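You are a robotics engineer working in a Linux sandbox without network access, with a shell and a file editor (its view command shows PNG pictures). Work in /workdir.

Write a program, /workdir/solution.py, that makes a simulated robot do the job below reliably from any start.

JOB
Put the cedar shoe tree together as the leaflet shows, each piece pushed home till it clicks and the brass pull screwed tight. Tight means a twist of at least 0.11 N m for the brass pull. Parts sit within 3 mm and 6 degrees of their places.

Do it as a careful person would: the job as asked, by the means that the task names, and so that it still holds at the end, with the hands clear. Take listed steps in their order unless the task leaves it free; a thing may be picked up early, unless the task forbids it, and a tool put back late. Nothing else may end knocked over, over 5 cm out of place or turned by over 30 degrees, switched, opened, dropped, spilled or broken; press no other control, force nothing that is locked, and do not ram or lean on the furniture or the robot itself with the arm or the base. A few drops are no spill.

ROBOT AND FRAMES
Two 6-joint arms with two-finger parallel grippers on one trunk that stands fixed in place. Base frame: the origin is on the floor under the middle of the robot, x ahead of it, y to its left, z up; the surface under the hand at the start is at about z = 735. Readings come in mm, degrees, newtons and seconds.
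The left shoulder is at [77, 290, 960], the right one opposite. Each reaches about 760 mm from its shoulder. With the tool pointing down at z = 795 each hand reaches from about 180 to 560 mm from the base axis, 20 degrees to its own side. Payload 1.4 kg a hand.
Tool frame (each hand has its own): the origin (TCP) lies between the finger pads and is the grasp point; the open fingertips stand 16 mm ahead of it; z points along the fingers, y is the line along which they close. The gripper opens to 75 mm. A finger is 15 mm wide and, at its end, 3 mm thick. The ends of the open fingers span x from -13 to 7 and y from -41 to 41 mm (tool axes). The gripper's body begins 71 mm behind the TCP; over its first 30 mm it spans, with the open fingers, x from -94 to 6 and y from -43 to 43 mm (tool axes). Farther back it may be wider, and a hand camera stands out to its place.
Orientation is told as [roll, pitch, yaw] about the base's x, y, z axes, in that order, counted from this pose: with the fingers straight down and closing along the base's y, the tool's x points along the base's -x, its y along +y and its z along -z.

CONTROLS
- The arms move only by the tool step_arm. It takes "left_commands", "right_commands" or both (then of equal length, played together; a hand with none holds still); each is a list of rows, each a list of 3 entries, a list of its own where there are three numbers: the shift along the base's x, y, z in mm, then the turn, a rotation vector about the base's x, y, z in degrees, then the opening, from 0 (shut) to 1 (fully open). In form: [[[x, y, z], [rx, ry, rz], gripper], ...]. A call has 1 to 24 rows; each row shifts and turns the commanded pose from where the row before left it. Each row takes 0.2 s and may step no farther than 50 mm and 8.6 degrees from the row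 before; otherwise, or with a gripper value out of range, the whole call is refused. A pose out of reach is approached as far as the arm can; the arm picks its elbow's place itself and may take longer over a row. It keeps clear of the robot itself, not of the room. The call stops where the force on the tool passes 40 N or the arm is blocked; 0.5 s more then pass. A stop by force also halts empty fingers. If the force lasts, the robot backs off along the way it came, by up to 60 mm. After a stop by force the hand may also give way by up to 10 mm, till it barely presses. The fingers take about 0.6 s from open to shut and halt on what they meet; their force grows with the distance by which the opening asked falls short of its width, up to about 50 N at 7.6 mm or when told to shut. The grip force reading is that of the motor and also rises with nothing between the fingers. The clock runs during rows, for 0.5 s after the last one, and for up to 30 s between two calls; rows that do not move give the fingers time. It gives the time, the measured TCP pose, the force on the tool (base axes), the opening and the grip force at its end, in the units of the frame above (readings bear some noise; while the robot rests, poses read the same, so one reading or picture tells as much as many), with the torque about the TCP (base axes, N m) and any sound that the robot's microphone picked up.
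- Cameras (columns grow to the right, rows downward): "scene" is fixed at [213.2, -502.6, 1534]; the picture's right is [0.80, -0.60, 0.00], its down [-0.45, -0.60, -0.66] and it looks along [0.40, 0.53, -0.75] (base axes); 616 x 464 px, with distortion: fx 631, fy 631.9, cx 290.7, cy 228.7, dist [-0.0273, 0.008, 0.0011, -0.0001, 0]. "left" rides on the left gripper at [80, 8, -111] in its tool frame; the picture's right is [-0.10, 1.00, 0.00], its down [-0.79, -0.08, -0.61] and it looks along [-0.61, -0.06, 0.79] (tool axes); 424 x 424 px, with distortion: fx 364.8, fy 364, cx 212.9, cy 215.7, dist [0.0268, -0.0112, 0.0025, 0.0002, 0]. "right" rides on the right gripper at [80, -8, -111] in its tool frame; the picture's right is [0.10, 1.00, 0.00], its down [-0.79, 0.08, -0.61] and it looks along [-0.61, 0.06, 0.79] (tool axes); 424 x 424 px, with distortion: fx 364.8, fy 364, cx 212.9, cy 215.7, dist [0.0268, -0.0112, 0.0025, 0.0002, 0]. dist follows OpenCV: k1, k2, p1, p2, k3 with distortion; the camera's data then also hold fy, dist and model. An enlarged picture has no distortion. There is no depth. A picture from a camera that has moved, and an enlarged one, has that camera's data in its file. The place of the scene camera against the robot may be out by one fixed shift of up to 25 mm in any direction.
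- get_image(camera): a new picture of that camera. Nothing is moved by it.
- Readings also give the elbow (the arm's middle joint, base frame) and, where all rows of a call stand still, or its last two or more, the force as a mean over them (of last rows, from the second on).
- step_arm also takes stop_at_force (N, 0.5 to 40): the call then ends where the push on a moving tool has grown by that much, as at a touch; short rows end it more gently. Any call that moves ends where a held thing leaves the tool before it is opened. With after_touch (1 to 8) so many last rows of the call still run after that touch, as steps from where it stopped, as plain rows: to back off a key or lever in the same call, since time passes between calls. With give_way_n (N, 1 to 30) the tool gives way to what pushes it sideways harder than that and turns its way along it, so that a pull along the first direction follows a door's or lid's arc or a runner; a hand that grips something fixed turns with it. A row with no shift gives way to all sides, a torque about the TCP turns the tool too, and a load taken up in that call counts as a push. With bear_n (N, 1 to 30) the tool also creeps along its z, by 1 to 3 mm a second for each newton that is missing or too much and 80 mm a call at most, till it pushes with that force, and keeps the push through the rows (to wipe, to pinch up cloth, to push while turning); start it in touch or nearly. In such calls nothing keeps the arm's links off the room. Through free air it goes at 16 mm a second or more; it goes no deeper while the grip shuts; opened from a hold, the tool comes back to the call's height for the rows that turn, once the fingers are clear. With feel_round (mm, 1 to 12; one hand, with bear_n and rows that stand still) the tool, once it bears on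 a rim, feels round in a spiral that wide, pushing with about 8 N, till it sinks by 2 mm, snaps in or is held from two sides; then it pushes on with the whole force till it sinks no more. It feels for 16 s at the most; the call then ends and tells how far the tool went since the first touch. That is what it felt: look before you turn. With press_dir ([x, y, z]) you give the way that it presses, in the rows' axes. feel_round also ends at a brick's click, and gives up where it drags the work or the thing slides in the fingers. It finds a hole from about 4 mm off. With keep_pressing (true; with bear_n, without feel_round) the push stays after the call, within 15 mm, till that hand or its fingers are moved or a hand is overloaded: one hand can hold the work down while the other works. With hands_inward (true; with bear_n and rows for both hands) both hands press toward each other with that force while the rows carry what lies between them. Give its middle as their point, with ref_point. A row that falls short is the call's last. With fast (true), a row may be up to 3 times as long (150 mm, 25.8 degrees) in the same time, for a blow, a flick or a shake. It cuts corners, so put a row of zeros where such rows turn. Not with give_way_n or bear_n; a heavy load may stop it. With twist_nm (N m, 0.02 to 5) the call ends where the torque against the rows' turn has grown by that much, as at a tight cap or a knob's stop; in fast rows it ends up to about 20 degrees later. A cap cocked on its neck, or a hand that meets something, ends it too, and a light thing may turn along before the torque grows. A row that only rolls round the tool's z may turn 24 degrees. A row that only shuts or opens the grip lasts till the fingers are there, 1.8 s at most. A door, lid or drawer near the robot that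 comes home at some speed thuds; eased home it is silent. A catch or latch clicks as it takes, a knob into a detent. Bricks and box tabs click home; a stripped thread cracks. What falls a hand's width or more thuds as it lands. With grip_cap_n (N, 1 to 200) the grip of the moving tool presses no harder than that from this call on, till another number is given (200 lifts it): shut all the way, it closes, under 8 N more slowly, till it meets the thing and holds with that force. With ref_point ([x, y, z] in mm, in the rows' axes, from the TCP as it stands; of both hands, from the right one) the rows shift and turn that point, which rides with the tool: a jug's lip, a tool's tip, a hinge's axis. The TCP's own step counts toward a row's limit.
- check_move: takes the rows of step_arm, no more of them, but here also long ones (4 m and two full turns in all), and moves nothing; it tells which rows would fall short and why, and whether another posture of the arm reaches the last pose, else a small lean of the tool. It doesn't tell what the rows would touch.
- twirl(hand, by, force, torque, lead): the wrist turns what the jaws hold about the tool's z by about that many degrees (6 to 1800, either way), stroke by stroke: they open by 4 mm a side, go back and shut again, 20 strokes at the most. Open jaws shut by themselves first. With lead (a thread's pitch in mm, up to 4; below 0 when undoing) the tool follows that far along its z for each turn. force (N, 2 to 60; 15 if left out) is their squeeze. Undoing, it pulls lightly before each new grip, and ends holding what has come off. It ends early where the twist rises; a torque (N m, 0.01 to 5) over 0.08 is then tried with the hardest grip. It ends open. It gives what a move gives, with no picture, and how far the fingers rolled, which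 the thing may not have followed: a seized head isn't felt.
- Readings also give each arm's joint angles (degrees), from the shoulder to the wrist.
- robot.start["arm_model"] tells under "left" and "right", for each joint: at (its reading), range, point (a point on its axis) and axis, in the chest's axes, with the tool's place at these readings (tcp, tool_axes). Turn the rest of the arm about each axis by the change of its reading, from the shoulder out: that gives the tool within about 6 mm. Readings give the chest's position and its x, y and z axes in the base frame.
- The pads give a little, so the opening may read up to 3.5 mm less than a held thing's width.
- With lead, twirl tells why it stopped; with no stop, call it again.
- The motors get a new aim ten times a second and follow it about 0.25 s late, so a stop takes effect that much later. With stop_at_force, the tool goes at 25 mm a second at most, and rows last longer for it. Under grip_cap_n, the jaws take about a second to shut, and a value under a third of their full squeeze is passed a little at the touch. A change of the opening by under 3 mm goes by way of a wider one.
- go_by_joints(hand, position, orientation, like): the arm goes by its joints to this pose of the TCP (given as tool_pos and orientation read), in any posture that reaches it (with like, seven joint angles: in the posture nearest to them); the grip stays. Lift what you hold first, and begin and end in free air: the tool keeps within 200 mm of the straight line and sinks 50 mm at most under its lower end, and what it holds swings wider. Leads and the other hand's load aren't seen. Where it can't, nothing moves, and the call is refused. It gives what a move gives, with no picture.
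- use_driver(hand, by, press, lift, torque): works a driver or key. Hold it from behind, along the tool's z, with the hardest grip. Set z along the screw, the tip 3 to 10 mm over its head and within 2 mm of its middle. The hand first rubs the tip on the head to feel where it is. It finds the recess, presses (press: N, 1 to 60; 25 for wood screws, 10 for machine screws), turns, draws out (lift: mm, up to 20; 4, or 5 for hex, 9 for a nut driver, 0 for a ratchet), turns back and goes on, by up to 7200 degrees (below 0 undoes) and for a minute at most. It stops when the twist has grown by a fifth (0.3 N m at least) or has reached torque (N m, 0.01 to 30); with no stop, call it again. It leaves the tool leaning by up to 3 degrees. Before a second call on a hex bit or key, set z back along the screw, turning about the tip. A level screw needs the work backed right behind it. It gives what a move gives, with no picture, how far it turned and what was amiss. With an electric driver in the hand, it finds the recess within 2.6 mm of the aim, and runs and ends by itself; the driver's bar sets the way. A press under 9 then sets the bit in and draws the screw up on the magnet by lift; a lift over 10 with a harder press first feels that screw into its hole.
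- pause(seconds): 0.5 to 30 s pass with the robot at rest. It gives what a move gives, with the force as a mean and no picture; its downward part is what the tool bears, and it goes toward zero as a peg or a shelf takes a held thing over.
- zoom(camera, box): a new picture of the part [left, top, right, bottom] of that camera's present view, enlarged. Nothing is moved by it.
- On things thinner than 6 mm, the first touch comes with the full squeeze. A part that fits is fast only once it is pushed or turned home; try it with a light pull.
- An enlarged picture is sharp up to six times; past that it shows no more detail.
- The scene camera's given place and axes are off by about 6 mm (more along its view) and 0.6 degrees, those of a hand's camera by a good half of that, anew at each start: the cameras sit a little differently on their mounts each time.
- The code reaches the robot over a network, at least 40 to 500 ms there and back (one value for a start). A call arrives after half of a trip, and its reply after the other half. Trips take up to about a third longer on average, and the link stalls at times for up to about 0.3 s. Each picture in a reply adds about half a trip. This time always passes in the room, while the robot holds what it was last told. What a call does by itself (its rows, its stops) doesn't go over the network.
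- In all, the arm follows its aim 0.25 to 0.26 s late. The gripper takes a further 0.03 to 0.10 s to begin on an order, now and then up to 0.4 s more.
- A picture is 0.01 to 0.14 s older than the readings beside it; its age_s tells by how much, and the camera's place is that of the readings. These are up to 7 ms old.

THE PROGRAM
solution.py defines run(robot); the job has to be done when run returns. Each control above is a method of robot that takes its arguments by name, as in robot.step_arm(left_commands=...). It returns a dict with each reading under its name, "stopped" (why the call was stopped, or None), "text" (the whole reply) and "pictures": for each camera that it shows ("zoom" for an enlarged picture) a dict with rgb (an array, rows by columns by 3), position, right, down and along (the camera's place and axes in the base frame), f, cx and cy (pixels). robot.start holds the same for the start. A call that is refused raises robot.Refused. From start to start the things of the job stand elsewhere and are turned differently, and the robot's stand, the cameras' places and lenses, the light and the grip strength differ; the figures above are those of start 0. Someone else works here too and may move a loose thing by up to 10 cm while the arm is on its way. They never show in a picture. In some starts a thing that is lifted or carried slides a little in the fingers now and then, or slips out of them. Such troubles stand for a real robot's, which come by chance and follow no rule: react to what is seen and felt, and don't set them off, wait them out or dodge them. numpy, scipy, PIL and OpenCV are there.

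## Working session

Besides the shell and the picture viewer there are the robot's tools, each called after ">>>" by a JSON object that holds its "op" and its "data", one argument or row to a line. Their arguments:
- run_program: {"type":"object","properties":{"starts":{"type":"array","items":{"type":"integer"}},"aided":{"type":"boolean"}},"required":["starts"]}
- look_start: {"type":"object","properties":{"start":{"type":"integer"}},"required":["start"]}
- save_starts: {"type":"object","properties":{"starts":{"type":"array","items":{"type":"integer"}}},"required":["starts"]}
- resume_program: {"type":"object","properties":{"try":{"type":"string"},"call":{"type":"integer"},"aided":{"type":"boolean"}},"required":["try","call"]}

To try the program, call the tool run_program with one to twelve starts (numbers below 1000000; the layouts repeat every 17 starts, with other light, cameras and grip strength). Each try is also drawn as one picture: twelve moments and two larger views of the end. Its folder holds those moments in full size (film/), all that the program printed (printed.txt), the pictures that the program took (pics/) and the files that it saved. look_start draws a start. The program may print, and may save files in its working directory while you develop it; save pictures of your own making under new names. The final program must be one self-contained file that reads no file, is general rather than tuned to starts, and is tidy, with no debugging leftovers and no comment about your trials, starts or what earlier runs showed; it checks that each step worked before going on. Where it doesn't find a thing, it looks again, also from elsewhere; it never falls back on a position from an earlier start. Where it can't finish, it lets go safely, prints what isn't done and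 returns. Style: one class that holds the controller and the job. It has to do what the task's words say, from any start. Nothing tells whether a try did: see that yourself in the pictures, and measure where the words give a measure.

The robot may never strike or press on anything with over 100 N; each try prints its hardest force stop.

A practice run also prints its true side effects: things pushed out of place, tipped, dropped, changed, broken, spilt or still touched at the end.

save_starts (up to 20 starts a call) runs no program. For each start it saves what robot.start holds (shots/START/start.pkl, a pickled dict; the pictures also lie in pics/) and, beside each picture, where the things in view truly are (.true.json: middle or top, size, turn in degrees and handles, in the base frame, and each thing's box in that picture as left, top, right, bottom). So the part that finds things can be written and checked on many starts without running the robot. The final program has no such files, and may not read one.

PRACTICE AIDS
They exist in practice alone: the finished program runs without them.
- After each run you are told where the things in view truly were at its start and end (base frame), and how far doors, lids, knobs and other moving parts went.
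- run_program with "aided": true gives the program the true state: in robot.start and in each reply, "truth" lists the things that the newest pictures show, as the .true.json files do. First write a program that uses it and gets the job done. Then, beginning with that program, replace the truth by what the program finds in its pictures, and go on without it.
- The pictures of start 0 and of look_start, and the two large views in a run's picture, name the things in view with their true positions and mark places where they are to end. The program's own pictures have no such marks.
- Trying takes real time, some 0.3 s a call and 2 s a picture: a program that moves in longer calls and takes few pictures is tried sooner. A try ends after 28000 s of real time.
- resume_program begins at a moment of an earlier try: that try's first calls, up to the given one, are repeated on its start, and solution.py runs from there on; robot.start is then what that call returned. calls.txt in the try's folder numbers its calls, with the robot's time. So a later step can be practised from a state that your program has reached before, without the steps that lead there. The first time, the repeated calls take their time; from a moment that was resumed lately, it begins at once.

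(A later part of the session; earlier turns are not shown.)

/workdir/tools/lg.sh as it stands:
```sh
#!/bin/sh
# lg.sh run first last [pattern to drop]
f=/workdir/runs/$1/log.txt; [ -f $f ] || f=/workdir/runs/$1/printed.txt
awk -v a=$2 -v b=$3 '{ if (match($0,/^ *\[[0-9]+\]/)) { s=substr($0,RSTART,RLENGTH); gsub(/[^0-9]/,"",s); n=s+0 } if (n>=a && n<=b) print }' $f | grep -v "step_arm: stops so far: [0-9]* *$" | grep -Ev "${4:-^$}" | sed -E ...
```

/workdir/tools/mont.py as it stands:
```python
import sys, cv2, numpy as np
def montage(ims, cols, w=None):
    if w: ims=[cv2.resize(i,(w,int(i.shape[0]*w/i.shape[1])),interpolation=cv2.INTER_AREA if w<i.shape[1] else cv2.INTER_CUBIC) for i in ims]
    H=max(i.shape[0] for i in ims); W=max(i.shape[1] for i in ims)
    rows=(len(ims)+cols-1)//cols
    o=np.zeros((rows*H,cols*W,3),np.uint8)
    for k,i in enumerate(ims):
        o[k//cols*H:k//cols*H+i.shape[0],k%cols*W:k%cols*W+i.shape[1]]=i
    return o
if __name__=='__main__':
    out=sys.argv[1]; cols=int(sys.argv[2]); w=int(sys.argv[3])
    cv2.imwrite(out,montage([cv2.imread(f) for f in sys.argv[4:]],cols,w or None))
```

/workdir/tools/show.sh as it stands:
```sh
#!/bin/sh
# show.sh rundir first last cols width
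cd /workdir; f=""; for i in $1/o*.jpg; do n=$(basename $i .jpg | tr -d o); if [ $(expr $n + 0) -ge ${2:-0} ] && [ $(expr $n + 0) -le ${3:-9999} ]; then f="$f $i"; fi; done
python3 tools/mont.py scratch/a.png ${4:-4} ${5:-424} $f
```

>>> {"op": "run_program", "data": {
  "starts": [2,3,5,11,18,23,24,25,27,30,32,33],
  "aided": true
}}

```text
start 2: the program ran to its end; ended at 667 s after 364 calls; force stops 0; side effects: none; picture: runs/026_start2/film.png
truly, at the start (base frame, mm): cedar toe block middle [549.0, -249.0, 761.0], turned -168.0 degrees; cedar side wing middle [442.0, -255.0, 759.0], turned -78.0 degrees; brass tube middle [459.0, -73.0, 753.0], turned -170.0 degrees; brass tube middle [498.0, -65.0, 753.0], turned -170.0 degrees; cedar heel block middle [518.0, 44.0, 760.0], turned 18.0 degrees; brass pull middle [443.0, -459.0, 749.0], turned -68.0 degrees; pivot pin middle [430.0, 128.0, 759.0], turned 180.0 degrees; last pin middle [430.0, 180.0, 773.0], turned 180.0 degrees; pin block middle [430.0, 180.0, 749.0], turned -90.0 degrees; pivot pin middle [430.0, 232.0, 759.0], turned 180.0 degrees; tube rest middle [479.0, -69.0, 744.0], turned -80.0 degrees; knurled nut middle [505.0, 175.0, 744.0], turned 180.0 degrees; tie bar middle [567.0, 175.0, 740.0], turned -88.0 degrees; shoe tree leaflet middle [690.0, -186.0, 868.0], turned -91.0 degrees
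truly, at the end (base frame, mm): cedar toe block middle [351.0, -143.0, 761.0], turned 173.0 degrees; cedar side wing middle [310.0, -135.0, 759.0], turned -156.0 degrees; brass tube middle [344.0, -49.0, 771.0], turned 178.0 degrees; brass tube middle [344.0, -49.0, 749.0], turned -2.0 degrees; cedar heel block middle [343.0, 17.0, 760.0], turned -1.0 degrees; brass pull middle [343.0, 9.0, 800.0], turned 9.0 degrees; last pin middle [430.0, 180.0, 773.0], turned 180.0 degrees; pin block middle [430.0, 180.0, 749.0], turned -90.0 degrees; pivot pin middle [430.0, 128.0, 759.0], turned 180.0 degrees; height ring middle [505.0, 235.0, 741.0], turned 180.0 degrees; knurled nut middle [505.0, 175.0, 744.0], turned 180.0 degrees; tube rest middle [477.0, -69.0, 744.0], turned -80.0 degrees; tie bar middle [567.0, 175.0, 740.0], turned -88.0 degrees; shoe tree leaflet middle [690.0, -186.0, 868.0], turned -91.0 degrees
The shoe tree is put together.
[364] CHECKPOINT end t 666.6

start 3: the program ran to its end; ended at 719 s after 402 calls; force stops 0; side effects: none; picture: runs/026_start3/film.png
truly, at the start (base frame, mm): cedar toe block middle [549.0, -49.0, 761.0], turned -168.0 degrees; cedar side wing middle [513.0, -188.0, 759.0], turned -40.0 degrees; brass tube middle [379.0, 108.0, 753.0], turned -154.0 degrees; brass tube middle [415.0, 125.0, 753.0], turned -154.0 degrees; cedar heel block middle [521.0, 112.0, 760.0], turned 4.0 degrees; brass pull middle [392.0, -120.0, 749.0], turned 135.0 degrees; tube rest middle [398.0, 117.0, 744.0], turned -64.0 degrees; pivot pin middle [430.0, 328.0, 759.0], turned 180.0 degrees; last pin middle [430.0, 380.0, 773.0], turned 180.0 degrees; pin block middle [430.0, 380.0, 749.0], turned -90.0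 degrees; pivot pin middle [430.0, 432.0, 759.0], turned 180.0 degrees; knurled nut middle [505.0, 375.0, 744.0], turned 180.0 degrees; tie bar middle [567.0, 375.0, 740.0], turned -88.0 degrees; height ring middle [505.0, 435.0, 741.0], turned 180.0 degrees
truly, at the end (base frame, mm): cedar toe block middle [313.0, -157.0, 761.0], turned -11.0 degrees; cedar side wing middle [272.0, -146.0, 759.0], turned -7.0 degrees; brass tube middle [312.0, -62.0, 771.0], turned -6.0 degrees; brass tube middle [312.0, -62.0, 749.0], turned 173.0 degrees; cedar heel block middle [316.0, 3.0, 760.0], turned 175.0 degrees; brass pull middle [316.0, -4.0, 800.0], turned -151.0 degrees; pivot pin middle [430.0, 328.0, 759.0], turned 180.0 degrees; last pin middle [430.0, 380.0, 773.0], turned 180.0 degrees; pin block middle [430.0, 380.0, 749.0], turned -90.0 degrees; pivot pin middle [430.0, 432.0, 759.0], turned 180.0 degrees; tube rest middle [395.0, 115.0, 744.0], turned -65.0 degrees; knurled nut middle [505.0, 375.0, 744.0], turned 180.0 degrees; height ring middle [505.0, 435.0, 741.0], turned 180.0 degrees; tie bar middle [567.0, 375.0, 740.0], turned -88.0 degrees
The shoe tree is put together.
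[402] CHECKPOINT end t 719.1

start 5: the program ran to its end; ended at 225 s after 137 calls; force stops 0; side effects: none; picture: runs/026_start5/film.png
truly, at the start (base frame, mm): cedar toe block middle [549.0, -149.0, 761.0], turned -168.0 degrees; cedar side wing middle [474.0, -129.0, 759.0], turned -44.0 degrees; brass tube middle [373.0, -9.0, 753.0], turned -147.0 degrees; brass tube middle [407.0, 13.0, 753.0], turned -147.0 degrees; cedar heel block middle [516.0, 119.0, 760.0], turned 22.0 degrees; brass pull middle [450.0, -330.0, 749.0], turned -148.0 degrees; pivot pin middle [430.0, 228.0, 759.0], turned 180.0 degrees; tube rest middle [391.0, 3.0, 744.0], turned -57.0 degrees; last pin middle [430.0, 280.0, 773.0], turned 180.0 degrees; pin block middle [430.0, 280.0, 749.0], turned -90.0 degrees; pivot pin middle [430.0, 332.0, 759.0], turned 180.0 degrees; knurled nut middle [505.0, 275.0, 744.0], turned 180.0 degrees; height ring middle [505.0, 335.0, 741.0], turned 180.0 degrees; tie bar middle [567.0, 275.0, 740.0], turned -88.0 degrees
truly, at the end (base frame, mm): cedar toe block middle [306.0, 118.0, 761.0], turned -169.0 degrees; cedar side wing middle [263.0, 125.0, 759.0], turned -85.0 degrees; brass tube middle [373.0, -9.0, 753.0], turned -147.0 degrees; brass tube middle [407.0, 13.0, 753.0], turned -147.0 degrees; cedar heel block middle [516.0, 119.0, 760.0], turned 22.0 degrees; brass pull middle [450.0, -330.0, 749.0], turned -148.0 degrees; pivot pin middle [430.0, 228.0, 759.0], turned 180.0 degrees; tube rest middle [391.0, 3.0, 744.0], turned -57.0 degrees; last pin middle [430.0, 280.0, 773.0], turned 180.0 degrees; pin block middle [430.0, 280.0, 749.0], turned -90.0 degrees; pivot pin middle [430.0, 332.0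, 759.0], turned 180.0 degrees; knurled nut middle [505.0, 275.0, 744.0], turned 180.0 degrees; height ring middle [505.0, 335.0, 741.0], turned 180.0 degrees; tie bar middle [567.0, 275.0, 740.0], turned -88.0 degrees; clamp arm middle [498.0, 646.0, 748.0], turned -93.0 degrees
Trouble with the side wing: the right hand fell 18 mm short of its goal.
Trouble with the side wing: the right hand fell 60 mm short of its goal.
Trouble with the side wing: the right hand fell 67 mm short of its goal.
Trouble with the side wing: the right hand fell 67 mm short of its goal.
Trouble with the side wing: the right hand fell 67 mm short of its goal.
Trouble with the side wing: the right hand fell 58 mm short of its goal.
RuntimeError: the right hand fell 58 mm short of its goal
    if (s.robot.last['t'] > 800 or s.mishaps > 5) and among(s.pull, s.things): raise ValueError('dev limit')
ValueError: dev limit
[137] CHECKPOINT end t 225.2

start 11: the program ran to its end; ended at 957 s after 436 calls; force stops 0; side effects: none; picture: runs/026_start11/film.png
truly, at the start (base frame, mm): cedar toe block middle [599.0, -199.0, 761.0], turned -168.0 degrees; cedar side wing middle [493.0, -188.0, 759.0], turned -57.0 degrees; brass tube middle [473.0, -13.0, 753.0], turned 177.0 degrees; brass tube middle [513.0, -15.0, 753.0], turned 177.0 degrees; cedar heel block middle [494.0, 106.0, 760.0], turned 33.0 degrees; brass pull middle [595.0, -86.0, 749.0], turned 34.0 degrees; pivot pin middle [480.0, 178.0, 759.0], turned 180.0 degrees; last pin middle [480.0, 230.0, 773.0], turned 180.0 degrees; tube rest middle [493.0, -14.0, 744.0], turned -93.0 degrees; pin block middle [480.0, 230.0, 749.0], turned -90.0 degrees; pivot pin middle [480.0, 282.0, 759.0], turned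 180.0 degrees; knurled nut middle [555.0, 225.0, 744.0], turned 180.0 degrees; height ring middle [555.0, 285.0, 741.0], turned 180.0 degrees; tie bar middle [617.0, 225.0, 740.0], turned -88.0 degrees
truly, at the end (base frame, mm): cedar toe block middle [330.0, -124.0, 761.0], turned -150.0 degrees; cedar side wing middle [289.0, -117.0, 759.0], turned 96.0 degrees; brass tube middle [322.0, -30.0, 749.0], turned 178.0 degrees; brass tube middle [322.0, -30.0, 771.0], turned 178.0 degrees; cedar heel block middle [320.0, 36.0, 760.0], turned -6.0 degrees; brass pull middle [320.0, 28.0, 800.0], turned 110.0 degrees; last pin middle [480.0, 230.0, 773.0], turned 180.0 degrees; pin block middle [480.0, 230.0, 749.0], turned -90.0 degrees; pivot pin middle [480.0, 178.0, 759.0], turned 180.0 degrees; height ring middle [555.0, 285.0, 741.0], turned 180.0 degrees; knurled nut middle [555.0, 225.0, 744.0], turned 180.0 degrees; tube rest middle [487.0, -15.0, 744.0], turned -93.0 degrees; tie bar middle [617.0, 225.0, 740.0], turned -88.0 degrees
Trouble with the side wing: the toe block is not where it should be.
The shoe tree is put together.
[436] CHECKPOINT end t 956.3

start 18: the program ran to its end; ended at 407 s after 246 calls; force stops 0; side effects: none; picture: runs/026_start18/film.png
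truly, at the start (base frame, mm): cedar toe block middle [549.0, -149.0, 761.0], turned -168.0 degrees; cedar side wing middle [458.0, -49.0, 759.0], turned -23.0 degrees; brass tube middle [347.0, -9.0, 753.0], turned 175.0 degrees; brass tube middle [387.0, -12.0, 753.0], turned 175.0 degrees; cedar heel block middle [467.0, 130.0, 760.0], turned -11.0 degrees; brass pull middle [566.0, -312.0, 749.0], turned -77.0 degrees; tube rest middle [367.0, -11.0, 744.0], turned -95.0 degrees; last pin middle [430.0, 280.0, 773.0], turned 180.0 degrees; pin block middle [430.0, 280.0, 749.0], turned -90.0 degrees; pivot pin middle [430.0, 332.0, 759.0], turned 180.0 degrees; height ring middle [505.0, 335.0, 741.0], turned 180.0 degrees; tie bar middle [567.0, 275.0, 740.0], turned -88.0 degrees; shoe tree leaflet middle [743.0, -60.0, 868.0], turned -79.0 degrees
truly, at the end (base frame, mm): cedar toe block middle [305.0, 119.0, 761.0], turned 123.0 degrees; cedar side wing middle [264.0, 126.0, 759.0], turned -80.0 degrees; brass tube middle [345.0, -9.0, 753.0], turned 175.0 degrees; brass tube middle [301.0, 259.0, 739.0], turned -3.0 degrees; cedar heel block middle [467.0, 130.0, 760.0], turned -11.0 degrees; brass pull middle [566.0, -312.0, 749.0], turned -77.0 degrees; last pin middle [430.0, 280.0, 773.0], turned 180.0 degrees; pivot pin middle [430.0, 228.0, 759.0], turned 180.0 degrees; pivot pin middle [430.0, 332.0, 759.0], turned 180.0 degrees; pin block middle [430.0, 280.0, 749.0], turned -90.0 degrees; knurled nut middle [505.0, 275.0, 744.0], turned 180.0 degrees; height ring middle [505.0, 335.0, 741.0], turned 180.0 degrees; tie bar middle [567.0, 275.0, 740.0], turned -88.0 degrees; tube rest middle [365.0, -11.0, 744.0], turned -95.0 degrees
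Trouble with the first tube: the left arm was stopped (stopped in row 8 (left hand): the held thing left the t
Trouble with the first tube: the first tube is not to be found.
Trouble with the first tube: the first tube is not to be found.
Trouble with the first tube: the first tube is not to be found.
Trouble with the first tube: the first tube is not to be found.
Trouble with the first tube: the first tube is not to be found.
RuntimeError: the first tube is not to be found
    if (s.robot.last['t'] > 800 or s.mishaps > 5) and among(s.pull, s.things): raise ValueError('dev limit')
ValueError: dev limit
[246] CHECKPOINT end t 406.6

start 23: the program ran to its end; ended at 674 s after 363 calls; force stops 0; side effects: none; picture: runs/026_start23/film.png
truly, at the start (base frame, mm): cedar toe block middle [499.0, -49.0, 761.0], turned -168.0 degrees; cedar side wing middle [484.0, -184.0, 759.0], turned -12.0 degrees; brass tube middle [361.0, 142.0, 753.0], turned 142.0 degrees; brass tube middle [392.0, 117.0, 753.0], turned 142.0 degrees; cedar heel block middle [517.0, 211.0, 760.0], turned 32.0 degrees; brass pull middle [580.0, 14.0, 749.0], turned 82.0 degrees; pivot pin middle [380.0, 328.0, 759.0], turned 180.0 degrees; tube rest middle [377.0, 129.0, 744.0], turned -128.0 degrees; last pin middle [380.0, 380.0, 773.0], turned 180.0 degrees; pin block middle [380.0, 380.0, 749.0], turned -90.0 degrees; pivot pin middle [380.0, 432.0, 759.0], turned 180.0 degrees; knurled nut middle [455.0, 375.0, 744.0], turned 180.0 degrees; tie bar middle [517.0, 375.0, 740.0], turned -88.0 degrees; height ring middle [455.0, 435.0, 741.0], turned 180.0 degrees
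truly, at the end (base frame, mm): cedar toe block middle [337.0, -195.0, 761.0], turned 166.0 degrees; cedar side wing middle [300.0, -176.0, 759.0], turned 180.0 degrees; brass tube middle [356.0, -101.0, 771.0], turned 162.0 degrees; brass tube middle [356.0, -101.0, 749.0], turned 162.0 degrees; cedar heel block middle [372.0, -38.0, 760.0], turned -22.0 degrees; brass pull middle [370.0, -46.0, 800.0], turned 155.0 degrees; pivot pin middle [380.0, 328.0, 759.0], turned 180.0 degrees; last pin middle [380.0, 380.0, 773.0], turned 180.0 degrees; pin block middle [380.0, 380.0, 749.0], turned -90.0 degrees; pivot pin middle [380.0, 432.0, 759.0], turned 180.0 degrees; knurled nut middle [455.0, 375.0, 744.0], turned 180.0 degrees; tube rest middle [374.0, 130.0, 744.0], turned -116.0 degrees; height ring middle [455.0, 435.0, 741.0], turned 180.0 degrees; tie bar middle [517.0, 375.0, 740.0], turned -88.0 degrees
The shoe tree is put together.
[363] CHECKPOINT end t 674.2

start 24: the program ran to its end; ended at 877 s after 451 calls; force stops 0; side effects: none; picture: runs/026_start24/film.png
truly, at the start (base frame, mm): cedar toe block middle [599.0, -149.0, 761.0], turned -168.0 degrees; cedar side wing middle [504.0, -201.0, 759.0], turned -12.0 degrees; brass tube middle [398.0, -2.0, 753.0], turned 174.0 degrees; brass tube middle [437.0, -6.0, 753.0], turned 174.0 degrees; cedar heel block middle [488.0, 148.0, 760.0], turned -15.0 degrees; brass pull middle [532.0, -291.0, 749.0], turned -12.0 degrees; tube rest middle [418.0, -4.0, 744.0], turned -96.0 degrees; pivot pin middle [480.0, 228.0, 759.0], turned 180.0 degrees; last pin middle [480.0, 280.0, 773.0], turned 180.0 degrees; pin block middle [480.0, 280.0, 749.0], turned -90.0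 degrees; pivot pin middle [480.0, 332.0, 759.0], turned 180.0 degrees; knurled nut middle [555.0, 275.0, 744.0], turned 180.0 degrees; height ring middle [555.0, 335.0, 741.0], turned 180.0 degrees; tie bar middle [617.0, 275.0, 740.0], turned -88.0 degrees
truly, at the end (base frame, mm): cedar toe block middle [327.0, -139.0, 761.0], turned 21.0 degrees; cedar side wing middle [286.0, -132.0, 759.0], turned -65.0 degrees; brass tube middle [318.0, -44.0, 749.0], turned -1.0 degrees; brass tube middle [318.0, -44.0, 771.0], turned -1.0 degrees; cedar heel block middle [316.0, 21.0, 760.0], turned 23.0 degrees; brass pull middle [317.0, 13.0, 800.0], turned 40.0 degrees; last pin middle [480.0, 280.0, 773.0], turned 180.0 degrees; pivot pin middle [480.0, 332.0, 759.0], turned 180.0 degrees; pivot pin middle [480.0, 228.0, 759.0], turned 180.0 degrees; pin block middle [480.0, 280.0, 749.0], turned -90.0 degrees; knurled nut middle [555.0, 275.0, 744.0], turned 180.0 degrees; height ring middle [555.0, 335.0, 741.0], turned 180.0 degrees; tube rest middle [416.0, -7.0, 744.0], turned -96.0 degrees; tie bar middle [617.0, 275.0, 740.0], turned -88.0 degrees
Trouble with the side wing: the toe block is not where it should be.
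The shoe tree is put together.
[451] CHECKPOINT end t 876.6

start 25: the program ran to its end; ended at 540 s after 304 calls; force stops 0; side effects: none; picture: runs/026_start25/film.png
truly, at the start (base frame, mm): cedar toe block middle [599.0, -249.0, 761.0], turned -168.0 degrees; cedar side wing middle [512.0, -284.0, 759.0], turned -27.0 degrees; brass tube middle [478.0, -103.0, 753.0], turned 163.0 degrees; brass tube middle [517.0, -115.0, 753.0], turned 163.0 degrees; cedar heel block middle [538.0, 35.0, 760.0], turned -14.0 degrees; brass pull middle [515.0, -396.0, 749.0], turned 22.0 degrees; pivot pin middle [480.0, 128.0, 759.0], turned 180.0 degrees; pin block middle [480.0, 180.0, 749.0], turned -90.0 degrees; tube rest middle [498.0, -109.0, 744.0], turned -107.0 degrees; knurled nut middle [555.0, 175.0, 744.0], turned 180.0 degrees; tie bar middle [617.0, 175.0, 740.0], turned -88.0 degrees
truly, at the end (base frame, mm): cedar toe block middle [328.0, -146.0, 761.0], turned -18.0 degrees; cedar side wing middle [287.0, -139.0, 759.0], turned 23.0 degrees; brass pull middle [515.0, -396.0, 749.0], turned 22.0 degrees; last pin middle [480.0, 180.0, 773.0], turned 180.0 degrees; knurled nut middle [555.0, 175.0, 744.0], turned 180.0 degrees; pivot pin middle [480.0, 232.0, 759.0], turned 180.0 degrees; height ring middle [555.0, 235.0, 741.0], turned 180.0 degrees; pin block middle [480.0, 180.0, 749.0], turned -90.0 degrees; tie bar middle [617.0, 175.0, 740.0], turned -88.0 degrees; pivot pin middle [480.0, 128.0, 759.0], turned 180.0 degrees; tube rest middle [491.0, -109.0, 744.0], turned -108.0 degrees; heel clamp leaflet middle [844.0, 385.0, 868.0], turned -90.0 degrees; shoe tree leaflet middle [821.0, -90.0, 868.0],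 turned -102.0 degrees
Trouble with the side wing: the right arm was stopped (stopped in row 9 (right hand): the held thing left the 
Trouble with the heel block: the heel block could not be gripped.
Trouble with the heel block: the heel block could not be gripped.
Trouble with the brass pull: the brass pull is out of reach.
Trouble with the brass pull: the brass pull is out of reach.
Trouble with the brass pull: the brass pull is out of reach.
RuntimeError: the brass pull is out of reach
    if (s.robot.last['t'] > 800 or s.mishaps > 5) and among(s.pull, s.things): raise ValueError('dev limit')
ValueError: dev limit
[304] CHECKPOINT end t 539.2

start 27: the program ran to its end; ended at 780 s after 363 calls; force stops 0; side effects: none; picture: runs/026_start27/film.png
truly, at the start (base frame, mm): cedar toe block middle [549.0, -149.0, 761.0], turned -168.0 degrees; cedar side wing middle [430.0, -150.0, 759.0], turned -50.0 degrees; brass tube middle [321.0, -60.0, 753.0], turned -173.0 degrees; brass tube middle [361.0, -55.0, 753.0], turned -173.0 degrees; cedar heel block middle [493.0, 116.0, 760.0], turned -10.0 degrees; brass pull middle [561.0, -300.0, 749.0], turned -40.0 degrees; tube rest middle [341.0, -57.0, 744.0], turned -83.0 degrees; pivot pin middle [430.0, 228.0, 759.0], turned 180.0 degrees; last pin middle [430.0, 280.0, 773.0], turned 180.0 degrees; pin block middle [430.0, 280.0, 749.0], turned -90.0 degrees; pivot pin middle [430.0, 332.0, 759.0], turned 180.0 degrees; knurled nut middle [505.0, 275.0, 744.0], turned 180.0 degrees; height ring middle [505.0, 335.0, 741.0], turned 180.0 degrees; tie bar middle [567.0, 275.0, 740.0], turned -88.0 degrees
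truly, at the end (base frame, mm): cedar toe block middle [320.0, 82.0, 761.0], turned -176.0 degrees; cedar side wing middle [278.0, 87.0, 759.0], turned 72.0 degrees; brass tube middle [305.0, 176.0, 771.0], turned -177.0 degrees; brass tube middle [305.0, 176.0, 749.0], turned 5.0 degrees; cedar heel block middle [299.0, 241.0, 760.0], turned -3.0 degrees; brass pull middle [299.0, 233.0, 800.0], turned 42.0 degrees; last pin middle [430.0, 280.0, 773.0], turned 180.0 degrees; pivot pin middle [430.0, 332.0, 759.0], turned 180.0 degrees; pivot pin middle [430.0, 228.0, 759.0], turned 180.0 degrees; pin block middle [430.0, 280.0, 749.0], turned -90.0 degrees; knurled nut middle [505.0, 275.0, 744.0], turned 180.0 degrees; height ring middle [505.0, 335.0, 741.0], turned 180.0 degrees; tube rest middle [341.0, -59.0, 744.0], turned -84.0 degrees; tie bar middle [567.0, 275.0, 740.0], turned -88.0 degrees; clamp arm middle [498.0, 646.0, 748.0], turned -93.0 degrees
The shoe tree is put together.
[363] CHECKPOINT end t 779.4

start 30: the program ran to its end; ended at 922 s after 535 calls; force stops 0; side effects: none; picture: runs/026_start30/film.png
truly, at the start (base frame, mm): cedar toe block middle [549.0, -199.0, 761.0], turned -168.0 degrees; cedar side wing middle [462.0, -225.0, 759.0], turned -17.0 degrees; brass tube middle [504.0, -35.0, 753.0], turned -166.0 degrees; brass tube middle [543.0, -26.0, 753.0], turned -166.0 degrees; cedar heel block middle [480.0, 98.0, 760.0], turned 8.0 degrees; brass pull middle [445.0, -105.0, 749.0], turned 64.0 degrees; pivot pin middle [430.0, 282.0, 759.0], turned 180.0 degrees; last pin middle [430.0, 230.0, 773.0], turned 180.0 degrees; pin block middle [430.0, 230.0, 749.0], turned -90.0 degrees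; clamp arm middle [498.0, 596.0, 748.0], turned -93.0 degrees; height ring middle [505.0, 285.0, 741.0], turned 180.0 degrees; pivot pin middle [430.0, 178.0, 759.0], turned 180.0 degrees; knurled nut middle [505.0, 225.0, 744.0], turned 180.0 degrees; clamp arm middle [498.0, 693.0, 748.0], turned -87.0 degrees; tie bar middle [567.0, 225.0, 740.0], turned -88.0 degrees
truly, at the end (base frame, mm): cedar toe block middle [324.0, -136.0, 761.0], turned -14.0 degrees; cedar side wing middle [284.0, -124.0, 759.0], turned -12.0 degrees; brass tube middle [327.0, -41.0, 771.0], turned 172.0 degrees; brass tube middle [327.0, -41.0, 749.0], turned -8.0 degrees; cedar heel block middle [332.0, 24.0, 760.0], turned 174.0 degrees; brass pull middle [332.0, 16.0, 800.0], turned 137.0 degrees; pivot pin middle [430.0, 282.0, 759.0], turned 180.0 degrees; last pin middle [430.0, 230.0, 773.0], turned 180.0 degrees; pin block middle [430.0, 230.0, 749.0], turned -90.0 degrees; pivot pin middle [430.0, 178.0, 759.0], turned 180.0 degrees; height ring middle [505.0, 285.0, 741.0], turned 180.0 degrees; knurled nut middle [505.0, 225.0, 744.0], turned 180.0 degrees; tie bar middle [567.0, 225.0, 740.0], turned -88.0 degrees; tube rest middle [527.0, -31.0, 744.0], turned -78.0 degrees; clamp arm middle [498.0, 596.0, 748.0], turned -93.0 degrees
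Trouble with the first tube: the left hand fell 8 mm short of its goal.
Trouble with the first tube: the left hand fell 22 mm short of its goal.
Trouble with the left hand: the left hand fell 18 mm short of its goal.
Trouble with the first tube: the left hand fell 11 mm short of its goal.
Trouble with the brass pull: the left hand fell 17 mm short of its goal.
The shoe tree is put together.
[535] CHECKPOINT end t 922.0

start 32: the program ran to its end; ended at 812 s after 372 calls; force stops 0; side effects: none; picture: runs/026_start32/film.png
truly, at the start (base frame, mm): cedar toe block middle [549.0, -149.0, 761.0], turned -168.0 degrees; cedar side wing middle [462.0, -71.0, 759.0], turned -41.0 degrees; brass tube middle [336.0, -28.0, 753.0], turned -175.0 degrees; brass tube middle [376.0, -25.0, 753.0], turned -175.0 degrees; cedar heel block middle [575.0, 136.0, 760.0], turned -16.0 degrees; brass pull middle [581.0, -57.0, 749.0], turned -134.0 degrees; pivot pin middle [430.0, 228.0, 759.0], turned 180.0 degrees; tube rest middle [356.0, -26.0, 744.0], turned -85.0 degrees; last pin middle [430.0, 280.0, 773.0], turned 180.0 degrees; pin block middle [430.0, 280.0, 749.0], turned -90.0 degrees; pivot pin middle [430.0, 332.0, 759.0], turned 180.0 degrees; knurled nut middle [505.0, 275.0, 744.0], turned 180.0 degrees; height ring middle [505.0, 335.0, 741.0], turned 180.0 degrees; tie bar middle [567.0, 275.0, 740.0], turned -88.0 degrees
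truly, at the end (base frame, mm): cedar toe block middle [328.0, 114.0, 761.0], turned 1.0 degrees; cedar side wing middle [286.0, 116.0, 759.0], turned -24.0 degrees; brass tube middle [306.0, 207.0, 771.0], turned -173.0 degrees; brass tube middle [306.0, 207.0, 749.0], turned -173.0 degrees; cedar heel block middle [295.0, 271.0, 760.0], turned -171.0 degrees; brass pull middle [296.0, 264.0, 800.0], turned -50.0 degrees; last pin middle [430.0, 280.0, 773.0], turned 180.0 degrees; pivot pin middle [430.0, 332.0, 759.0], turned 180.0 degrees; pivot pin middle [430.0, 228.0, 759.0], turned 180.0 degrees; pin block middle [430.0, 280.0, 749.0], turned -90.0 degrees; knurled nut middle [505.0, 275.0, 744.0], turned 180.0 degrees; height ring middle [505.0, 335.0, 741.0], turned 180.0 degrees; tie bar middle [567.0, 275.0, 740.0], turned -88.0 degrees
The shoe tree is put together.
[372] CHECKPOINT end t 811.6

start 33: the program ran to its end; ended at 996 s after 491 calls; force stops 0; side effects: none; picture: runs/026_start33/film.png
truly, at the start (base frame, mm): cedar toe block middle [549.0, -149.0, 761.0], turned -168.0 degrees; cedar side wing middle [448.0, -260.0, 759.0], turned -27.0 degrees; brass tube middle [375.0, -38.0, 753.0], turned -164.0 degrees; brass tube middle [413.0, -26.0, 753.0], turned -164.0 degrees; cedar heel block middle [494.0, 70.0, 760.0], turned 15.0 degrees; brass pull middle [666.0, -281.0, 749.0], turned 138.0 degrees; pivot pin middle [430.0, 228.0, 759.0], turned 180.0 degrees; last pin middle [430.0, 280.0, 773.0], turned 180.0 degrees; tube rest middle [394.0, -32.0, 744.0], turned -74.0 degrees; pin block middle [430.0, 280.0, 749.0], turned -90.0 degrees; pivot pin middle [430.0, 332.0, 759.0], turned 180.0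 degrees; knurled nut middle [505.0, 275.0, 744.0], turned 180.0 degrees; height ring middle [505.0, 335.0, 741.0], turned 180.0 degrees; tie bar middle [567.0, 275.0, 740.0], turned -88.0 degrees
truly, at the end (base frame, mm): cedar toe block middle [331.0, 96.0, 761.0], turned -11.0 degrees; cedar side wing middle [291.0, 107.0, 759.0], turned -17.0 degrees; brass tube middle [331.0, 191.0, 771.0], turned -6.0 degrees; brass tube middle [331.0, 191.0, 749.0], turned 173.0 degrees; cedar heel block middle [334.0, 256.0, 760.0], turned 175.0 degrees; brass pull middle [334.0, 248.0, 800.0], turned -145.0 degrees; last pin middle [430.0, 280.0, 773.0], turned 180.0 degrees; pivot pin middle [430.0, 332.0, 759.0], turned 180.0 degrees; pivot pin middle [430.0, 228.0, 759.0], turned 180.0 degrees; pin block middle [430.0, 280.0, 749.0], turned -90.0 degrees; knurled nut middle [505.0, 275.0, 744.0], turned 180.0 degrees; height ring middle [505.0, 335.0, 741.0], turned 180.0 degrees; tie bar middle [567.0, 275.0, 740.0], turned -88.0 degrees; tube rest middle [400.0, -32.0, 744.0], turned -74.0 degrees
Trouble with the second tube: the toe block is not where it should be.
The shoe tree is put together.
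[491] CHECKPOINT end t 996.1
```

```bash
cd /workdir; grep -n "Trouble" runs/026_start5/log.txt | head; W=200 tools/lg.sh 026_start5 45 95 "track left"
```

```text
109:Trouble with the side wing: the right hand fell 18 mm short of its goal.
130:Trouble with the side wing: the right hand fell 60 mm short of its goal.
157:Trouble with the side wing: the right hand fell 67 mm short of its goal.
184:Trouble with the side wing: the right hand fell 67 mm short of its goal.
211:Trouble with the side wing: the right hand fell 67 mm short of its goal.
235:Trouble with the side wing: the right hand fell 58 mm short of its goal.
251:    raise Trouble(f"the {arm.name} hand fell {distance:.0f} mm short of its goal")
[45] move right to [250.7 136.8 755.8] miss [-0.2 -1.4 -0.4 -0.5 0.2 -0.3]
[46] track right side wing held: True q=[0.85] shown=0.87 n=165 [-0.1 -0. -0.1 0. 0. 0.] vs truth [4.4 2.6 -0.1] 
[46] track right toe block: True q=[0.85, 0.86] shown=0.38 n=87 [-0.3 -0.2 -0. -0. 0. 0.] vs truth [3.5 3.6 0.] 
[47] move right to [250.8 136.8 754.9] miss [-0.9 0.3 0. -0. -0.1 0.3]
[48] move right to [250.8 136.8 752.4] miss [0.9 -0.4 1.7 0.1 -0.1 -0.1]
[49] gap right 30.2 -> 30.2 force 0.1
[50] move right to [250. 137. 809.2] miss [0. 0.5 -1.5 -0.1 0.1 0.1]
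[51] move right to [281.5 119. 837.] miss [0.4 -0.7 -0.3 -0. -0. 0.1]
[52] track right toe block: True q=[0.96] shown=0.66 n=168 [1.9 0.7 -0.1 -0.1 -0.2 -0.2] vs truth [3.9 3. 0.] 
[52] track right side wing: True q=[0.93] shown=0.82 n=175 [-0.5 -0.5 -0. -0.1 -0. -0.1] vs truth [4.4 3.5 0.] 
[52] wing misfit [-0.7 -16.5 0. 0. 0. -0.1]
[53] move right to [231.2 131.2 755.] miss [2.6 -0.4 2.4 0.3 -0.1 -0.2]
[54] move right to [231.2 131.2 755.] miss [2.6 0.8 3.2 0.2 -0.1 -0.1]
[55] move right to [246.2 131.3 755.] miss [1.5 0.1 0.9 0.3 -0.1 -0.1]
[56] track right toe block: True q=[1.0] shown=0.20 n=44 [-0.5 -1.2 -0.1 -0.1 0. 0.1] vs truth [3.7 3.2 0.] 
[56] track right side wing: True q=[0.9] shown=0.41 n=79 [-0.1 -1.8 -0. 0. 0. 0.3] vs truth [4.1 3.2 0.] 
[56] wing misfit [-0.4 -4.8 0. 0. 0. 0.2]
[57] move right to [252. 131.4 755.] miss [0.6 -0.4 0.6 0. 0.1 0.2]
[58] track right toe block: True q=[1.0] shown=0.22 n=48 [-0.1 0.7 0.4 -0. 0.1 0.] vs truth [4.6 2.9 0.] 
[58] track right side wing: True q=[0.89] shown=0.29 n=56 [0.5 -1.6 -0.1 -0. -0. -0.4] vs truth [5.3 2.8 0.] 
[58] wing misfit [0. -1. 0. 0. 0. -0.1]
[59] move right to [243.7 131.2 810.] miss [1.3 -0.9 -2.5 -0.1 0.2 0.1]
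[60] move right to [282.7 118.4 837.] miss [1.4 -1.2 0.5 -0.2 -0.2 -0.1]
[61] track right toe block: True q=[0.81, 0.81] shown=0.61 n=155 [0.5 0.6 -0.4 -0.1 -0.1 -0.] vs truth [5.4 3.2 0.] 
[61] track right side wing: True q=[0.78, 0.78] shown=0.68 n=146 [-0.4 -0.1 -0.2 -0. -0. 0.1] vs truth [5.5 3.5 0.] 
[61] wing misfit [-0.3 -1.6 0. 0. 0. -0.1]
[62] move right to [293.6 112.8 836.8] miss [0.8 -0.4 1. 0.2 -0.1 0.]
[63] track right toe block: True q=[0.94] shown=0.45 n=113 [0.4 0.1 -0.6 -0. -0.1 -0.] vs truth [5.6 3.5 0.] 
[63] track right side wing: True q=[0.93] shown=0.50 n=105 [0.1 -0. -0.1 0. -0. 0.] vs truth [5.5 3.7 0.] 
 [64] step_arm: right hand out of reach, approached as far as the arm can: row 5 (row 5: the arm would meet the other arm; short by 6.0 mm and 0.0 degrees) 
[64] move right to [293.5 148.5 812.4] miss [-1.2 1.2 14. 0.1 0.3 0.2]
[65] track right toe block: True q=[0.99] shown=0.29 n=79 [-0.7 -1.4 0.4 -0. 0. 0.2] vs truth [5.7 3.6 0.] 
[65] track right side wing: True q=[0.91] shown=0.34 n=79 [-0.1 -0.1 -0.1 0. 0. 0.1] vs truth [5.6 3.5 0.] 
 [66] step_arm: right hand out of reach, approached as far as the arm can: row 1 (row 1: the arm would meet the other arm; short by 11.0 mm and 0.0 degrees) 
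[66] move right to [293.4 150.1 807.7] miss [-0. -1.3 18.3 -0. 0.3 -0.]
 [67] step_arm: right hand out of reach, approached as far as the arm can: row 1 (row 1: the arm would meet the other arm; short by 10.0 mm and 0.0 degrees) 
[67] move right to [293.4 150.1 807.7] miss [-0. -1.3 18.3 -0. 0.3 -0.]
Trouble with the side wing: the right hand fell 18 mm short of its goal.
[67] RECOVER
[68] move right to [298.6 -300. 940.9] miss [5.5 -0.9 0.1 -0.3 0.2 -0.1]
[69] move right to [298.6 -300. 940.9] miss [0.3 0.9 0.6 -0.1 -0.3 0.3]
[69] wing misfit [-0.2 -1.7 0. 0. 0. -0.2]
[70] move right to [293.7 113. 836.8] miss [-3.8 0.2 -1. 0.1 0.3 0.1]
[71] track right toe block: True q=[0.84, 0.83] shown=0.49 n=124 [-0.5 -0.2 -0.1 -0. 0. 0.1] vs truth [5.7 3.6 0.] 
[71] track right side wing: True q=[0.82] shown=0.56 n=119 [-0.1 0.1 -0.1 0.1 -0. -0.1] vs truth [5.5 3.5 0.] 
[72] move right to [293.5 148.5 812.4] miss [-1.7 -0.7 -0.6 0.3 0.5 0.1]
[73] track right toe block: True q=[0.96] shown=0.33 n=88 [-0.2 -0.3 0.2 -0.1 0. 0.1] vs truth [5.8 3.7 0.] 
[73] track right side wing: True q=[0.9] shown=0.38 n=84 [-0.1 -0.1 -0.1 -0. -0. 0.] vs truth [5.6 3.7 0.] 
 [74] step_arm: right hand out of reach, approached as far as the arm can: row 1 (row 1: the arm would meet the other arm; short by 5.0 mm and 1.0 degrees) 
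[74] move right to [293.6 150.3 807.7] miss [-1.5 -2.6 4.1 0.3 0.4 -0.1]
 [75] step_arm: right hand out of reach, approached as far as the arm can: row 1 (row 1: the arm would meet the other arm; short by 15.0 mm and 0.0 degrees) 
[75] move right to [293.4 169.1 756.] miss [-1.3 -21.4 55.7 0.3 0.4 -0.1]
 [76] step_arm: right hand out of reach, approached as far as the arm can: row 1 (row 1: the arm would meet the other arm; short by 15.0 mm and 0.0 degrees) 
[76] move right to [293.4 169.1 756.] miss [-1.4 -21.4 55.7 0.3 0.4 -0.1]
 [77] step_arm: right hand out of reach, approached as far as the arm can: row 1 (row 1: the arm would meet the other arm; short by 15.0 mm and 0.0 degrees) 
[77] move right to [293.4 169.1 756.] miss [-1.4 -21.4 55.6 0.3 0.4 -0.1]
 [78] step_arm: right hand out of reach, approached as far as the arm can: row 1 (row 1: the arm would meet the other arm; short by 14.0 mm and 0.0 degrees) 
[78] move right to [293.4 169.1 756.] miss [-1.4 -21.4 55.6 0.3 0.4 -0.1]
Trouble with the side wing: the right hand fell 60 mm short of its goal.
[78] RECOVER
[79] gap right 84.9 -> 74.9 force 0.1
[80] move right to [292.6 126.9 868.] miss [-0.1 -0.9 -2.1 -0.5 0. -0.1]
[81] move right to [292.6 126.9 868.] miss [0.3 -1.1 -2.2 -0.5 0. -0.2]
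[82] move right to [293.3 90.4 890.3] miss [-0.5 0.1 0.6 -0.1 -0.2 -0.1]
[83] move right to [298.6 -300. 940.9] miss [0.9 -1.2 1.7 -0. -0. -0.2]
[83] wing misfit [-0.2 -1.7 0. 0. 0. -0.3]
[84] move right to [294. 113.1 836.8] miss [-1.9 1.8 -0.7 0.2 0.1 0.1]
[85] track right toe block: True q=[0.93] shown=0.44 n=112 [-0.1 -0.4 -0.7 -0. -0. 0.1] vs truth [5.9 3.8 0.] 
[85] track right side wing: True q=[0.82] shown=0.53 n=113 [0.1 0. -0. 0.1 -0.1 -0.1] vs truth [5.6 3.7 0.] 
 [86] step_arm: right hand out of reach, approached as far as the arm can: row 5 (row 5: the arm would meet the other arm; short by 4.0 mm and 0.0 degrees) 
[86] move right to [293.6 148.7 812.4] miss [0.2 -0.4 8.3 0.3 -0.1 0.4]
[87] track right toe block: True q=[0.91] shown=0.33 n=88 [0.3 0.8 0.6 -0. 0. -0.1] vs truth [5.9 3.9 0.] 
[87] track right side wing: True q=[0.9] shown=0.36 n=81 [-0.1 -0. -0. 0. -0. -0.1] vs truth [5.6 4. 0.] 
 [88] step_arm: right hand out of reach, approached as far as the arm can: row 1 (row 1: the arm would meet the other arm; short by 5.0 mm and 1.0 degrees) 
[88] move right to [293.7 150.5 807.7] miss [-0.8 -1.9 12.2 0.3 -0. 0.5]
 [89] step_arm: right hand out of reach, approached as far as the arm can: row 1 (row 1: the arm would meet the other arm; short by 6.0 mm and 0.0 degrees) 
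[89] move right to [293.7 150.5 807.7] miss [-0.9 -1.9 12.1 0.3 -0. 0.5]
 [90] step_arm: right hand out of reach, approached as far as the arm can: row 1 (row 1: the arm would meet the other arm; short by 14.0 mm and 0.0 degrees) 
[90] move right to [293.5 169.3 756.] miss [-0.7 -20.8 63.8 0.3 -0. 0.5]
 [91] step_arm: right hand out of reach, approached as far as the arm can: row 1 (row 1: the arm would meet the other arm; short by 13.0 mm and 0.0 degrees) 
[91] move right to [293.5 169.3 756.] miss [-0.7 -20.8 63.7 0.3 -0. 0.5]
 [92] step_arm: right hand out of reach, approached as far as the arm can: row 1 (row 1: the arm would meet the other arm; short by 14.0 mm and 0.0 degrees) 
[92] move right to [293.5 169.3 756.] miss [-0.7 -20.8 63.7 0.3 -0. 0.5]
 [93] step_arm: right hand out of reach, approached as far as the arm can: row 1 (row 1: the arm would meet the other arm; short by 14.0 mm and 0.0 degrees) 
[93] move right to [293.5 169.3 756.] miss [-0.7 -20.8 63.6 0.3 -0. 0.5]
Trouble with the side wing: the right hand fell 67 mm short of its goal.
[93] RECOVER
[94] gap right 84.9 -> 74.9 force 0.1
[95] move right to [293.2 127.6 875.9] miss [1. -2.9 -4. -1.1 0.4 -0.2]
```

View /workdir/runs/026_start5/film.png

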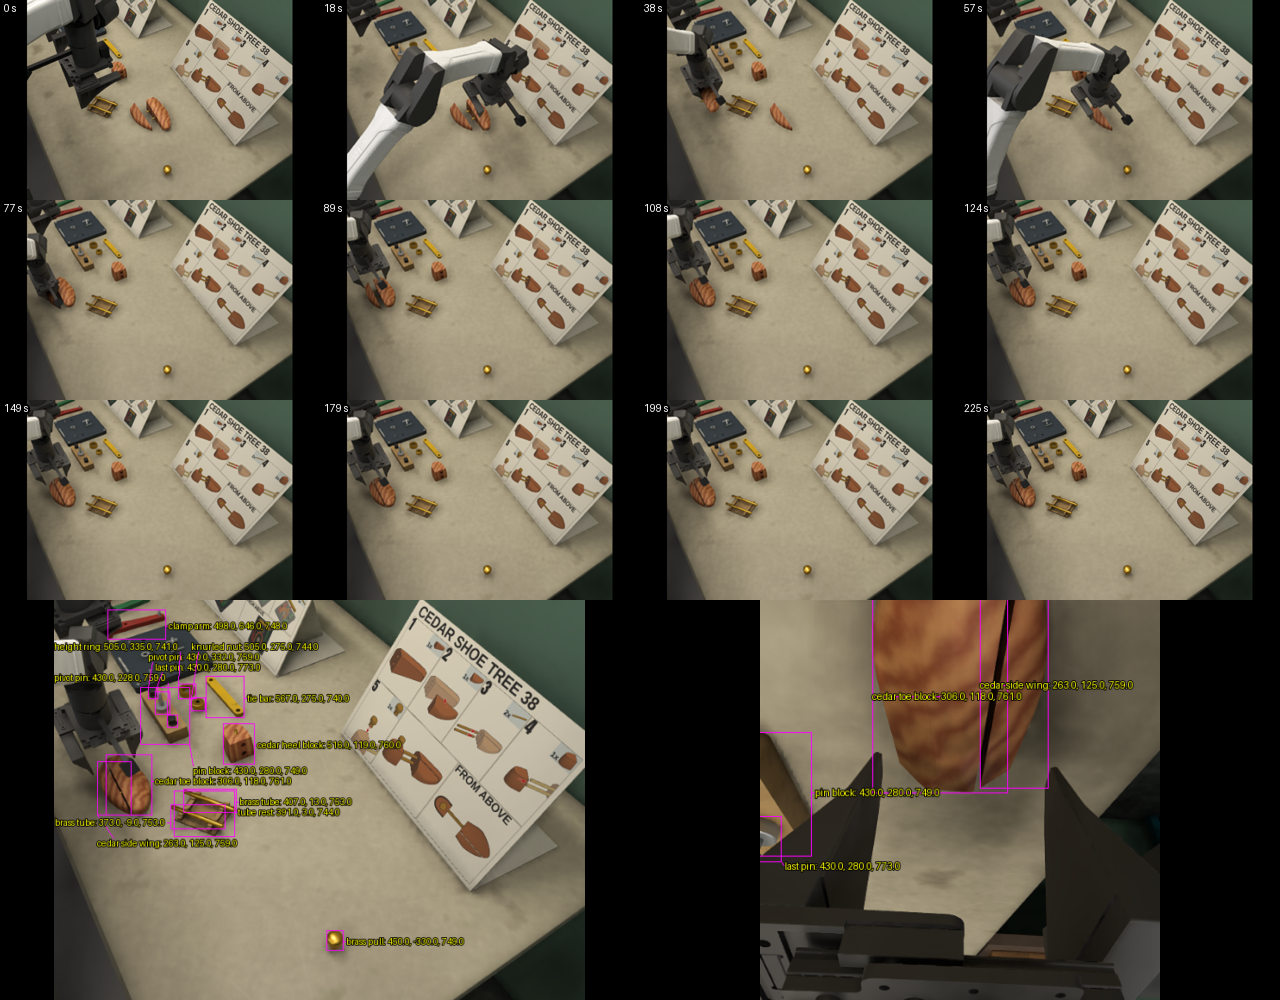

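```bash
cd /workdir; grep -n "Trouble" runs/026_start18/log.txt | cut -c1-200| head -3; W=200 tools/lg.sh 026_start18 76 135 "track right"
```

```text
159:Trouble with the first tube: the left arm was stopped (stopped in row 8 (left hand): the held thing left the tool; the commanded pose is now the measured one).
223:Trouble with the first tube: the first tube is not to be found.
270:Trouble with the first tube: the first tube is not to be found.
[76] move right to [293.7 104.1 833.9] miss [1.1 0.8 -1. -0.2 -0.5 -0.1]
[77] move right to [282.2 116.9 837.] miss [-0.5 1.2 2.3 0.4 0.1 0.1]
[78] wing misfit [-0.1 -0.4 0. 0. 0. -0.2]
[78] CHECKPOINT first_tube t 119.3
[78] PICK left first tube
[79] move right to [298.6 -300. 940.9] miss [-0.1 -0.6 -0.9 0.2 0.2 -0.]
[80] move left to [396. 60.1 840.8] miss [-0.6 -1.2 1.2 0. -0. 0.]
[81] track left toe block: True q=[0.88] shown=0.15 n=44 [2.4 -0.6 0.4 0. -0.1 0.1] vs truth [5.4 5.3 0.] 
[81] track left first tube: True q=[0.82, 0.81] shown=1.00 n=130 [0.1 -1.7 -0. -0. -0.2 0.] 
[82] move left to [392.9 18.4 797.6] miss [-0.3 0.6 -0.6 -0.1 0.2 -0.2]
[83] track left first tube: True q=[0.72, 0.87] shown=1.00 n=143 [-1. -0.5 0.6 0.1 -0.1 0.1] 
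[83] track left second tube: True q=[0.9] shown=1.00 n=149 [-1.2 0. -0.7 0. -0.1 0.1] 
[84] move left to [391.8 16.2 792.9] miss [-2. -0. -2. -0. 0.3 0.2]
[85] move left to [391. 4.2 760.] miss [1. -1.6 1.9 -0.1 -0.1 -0.]
[86] move left to [391. 4.2 760.] miss [1.8 0.2 1.3 -0.1 -0.1 0.1]
[87] move left to [391. 4.2 760.] miss [-1.1 0.6 -1.8 0. 0. 0.]
[88] gap left 0 -> 7.7 force 45.5
[89] track left first tube held: True q=[0.92] shown=0.61 n=77 [0.5 0. 0.1 0. -0.5 0.2] 
[89] track left second tube: True q=[0.92] shown=0.87 n=117 [0.6 -2. 0.1 0. 0.1 -0.2] 
[90] move left to [299.6 205.7 822.4] miss [1.6 0.2 -0.5 -0.2 -0.2 0.2]
[91] track left first tube held: True q=[0.95] shown=0.47 n=60 [0.2 -0.1 -0.2 -0. -0.1 -0.2] 
[91] track left toe block: True q=[0.99] shown=0.69 n=139 [1.7 -5.2 -1. 0.6 -0. -0.3] vs truth [2.4 3.9 0.] 
[92] track left first tube held: True q=[0.91] shown=0.46 n=59 [0.2 -0.1 -0.2 -0. -0.1 -0.1] 
[92] track left toe block: True q=[0.99] shown=0.69 n=139 [-0. 0. 0.1 0.1 -0. -0.] vs truth [2.1 3.9 0.] 
[93] move left to [296.2 289.7 822.8] miss [1. -0. 0.2 0.2 -0. -0.3]
[94] track left first tube held: True q=[0.98] shown=0.58 n=74 [-0.2 0. 0.1 -0. 0.1 -0.1] 
[94] track left toe block: True q=[0.92] shown=0.34 n=48 [-1.6 -3.2 -1.6 -0.4 0.2 0.] vs truth [0.9 4.3 0.] 
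[94] track left heel block: True q=[1.0] shown=0.27 n=48 [-1.8 0.3 0.8 0.1 0.1 0.] vs truth [1.1 8.3 0.] 
[95] move right to [289.7 -2.5 838.1] miss [-1.3 0.8 0.6 -0. 0. 0.]
[97] move right to [288.8 44.7 818.] miss [-0.8 -1.1 -1.2 0. 0.1 0.2]
[99] move right to [288.7 47.8 814.1] miss [-0.3 2.5 1.4 0.2 -0.3 -0.]
[100] move right to [289.2 75.5 778.6] miss [-0. 0.4 1.1 0.1 -0.2 0.1]
[101] move right to [289.2 75.5 778.6] miss [1.5 0.1 0.9 0.2 0.1 -0.4]
[102] move right to [289.2 75.5 778.6] miss [-2.3 -2.4 -2.2 -0.5 0.2 0.5]
 [104] step_arm: stopped in row 8 (left hand): the held thing left the tool
Trouble with the first tube: the left arm was stopped (stopped in row 8 (left hand): the held thing left the tool
[104] RECOVER
[105] gap right 37.3 -> 37.4 force 0.1
[106] move right to [288.6 38.2 820.1] miss [-3.4 -8.3 -7. -1.8 0.7 -0.4]
[107] move right to [288.6 38.2 820.1] miss [-0.3 1. 1.9 0.2 0.1 -0.1]
[108] move right to [288. -2.1 834.1] miss [0.1 -0.3 -0.7 -0.3 -0.2 -0.2]
[109] move right to [298.6 -300. 940.9] miss [-1.1 0.4 -0.2 0.6 0.5 -0.1]
[110] track left first tube held: False q=[0.37, 0.46] shown=0.52 n=76 
[110] detect left first tube: True (array([293.2, 261.6, 736.1]), -92) 
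[110] PUT first tube [390.1 -9.2 753.] -94
[111] move left to [393.2 3.5 842.7] miss [-1.3 -0.6 0.6 -0.2 0.1 -0.]
[112] move left to [393.2 3.5 842.7] miss [1.1 0.8 -0.6 0.3 -0.1 0.1]
[113] track left first tube held: False q=[0.03, 0.08] shown=0.66 n=88 
[113] detect left first tube: False 
[113] track left second tube: True q=[0.91] shown=0.78 n=138 [1.8 4.6 1.8 0.6 -0.4 0.3] 
[114] track left first tube held: False q=[0.0, 0.0] shown=0.64 n=88 
[114] detect left first tube: False 
[114] track left second tube: True q=[0.92] shown=0.78 n=138 [0.5 -0.2 -0.5 -0. -0. 0.] 
[115] move left to [298.6 300. 940.9] miss [0.4 -0.7 -1.3 -0.3 -0.1 -0.1]
[116] move right to [276.9 -105.3 983.5] miss [-1.1 -0.1 -0. 0. 0.4 0.2]
[118] move right to [342. -221.3 984.9] miss [0.8 0.6 1. 0.1 -0. -0.2]
[119] detect right toe block: False 
[120] move left to [318.2 158. 986.8] miss [-1.4 0.3 -1.5 0.2 0.3 -0.1]
[121] track left toe block: True q=[0.99] shown=0.23 n=53 [-2. -0.5 -0.4 -0.1 0.1 0.4] vs truth [-0.6 2.6 0.] 
[121] track left heel block: True q=[0.97] shown=1.00 n=122 [1.6 1.6 -1.1 0.1 0.1 -0.2] vs truth [-0.1 8.8 0.] 
[121] track left second tube: True q=[0.97] shown=1.00 n=100 [-0.2 -0.9 1. -0.1 -0.1 -0.3] 
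[122] move left to [298.6 300. 940.9] miss [0.9 -0.1 0.4 -0. 0.2 -0.1]
[123] move right to [342.3 -367.3 982.1] miss [-1.9 -0.7 -0.8 0.1 0.2 -0.2]
[124] detect right toe block: False 
[125] move right to [340. -167.9 1009.] miss [0.9 1. -0. -0. 0.4 0.4]
[126] detect right toe block: False 
[127] move right to [369.9 -294.8 1009.6] miss [1.9 -1.7 -0.3 -0.1 -0.1 -0.6]
[128] detect right toe block: False 
[129] move left to [352.3 214. 1000.3] miss [0.6 -1.1 0.5 0.1 0.1 0.1]
[130] track left toe block: None q=[0.0] shown=0.00 n=0 
[130] track left toe block: None q=[0.0] shown=0.00 n=0 
[130] detect left toe block: False 
[130] track left heel block: True q=[0.99] shown=1.00 n=130 [-2.2 -1.7 -1.2 -0.2 0. -0.] vs truth [-0.4 9.2 0.] 
[131] move right to [288. -138.2 971.8] miss [-1.6 0.6 -0.2 0.4 -0.1 0.4]
[133] move right to [298.6 -300. 940.9] miss [-0.4 -0. -1. -0.2 0.3 0.1]
[134] move left to [279.2 124.6 972.5] miss [0.2 -0.6 -0.2 -0.2 -0.2 -0.]
[135] track left toe block: True q=[1.0] shown=0.58 n=115 [3.9 -0.1 0.3 0. -0.3 -0.3] vs truth [-1.9 3.5 0.] 
[135] track left heel block: True q=[0.96] shown=0.76 n=97 [0.3 0.1 -0.4 -0.1 0. -0.] vs truth [-1.5 10. 0.] 
[135] track left second tube: True q=[0.99] shown=0.98 n=95 [0.1 0.2 0.3 -0. -0.1 0.] 
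```

```bash
cd /workdir; tools/show.sh runs/026_start18 88 148 6 330
```

```text
(no output)
```

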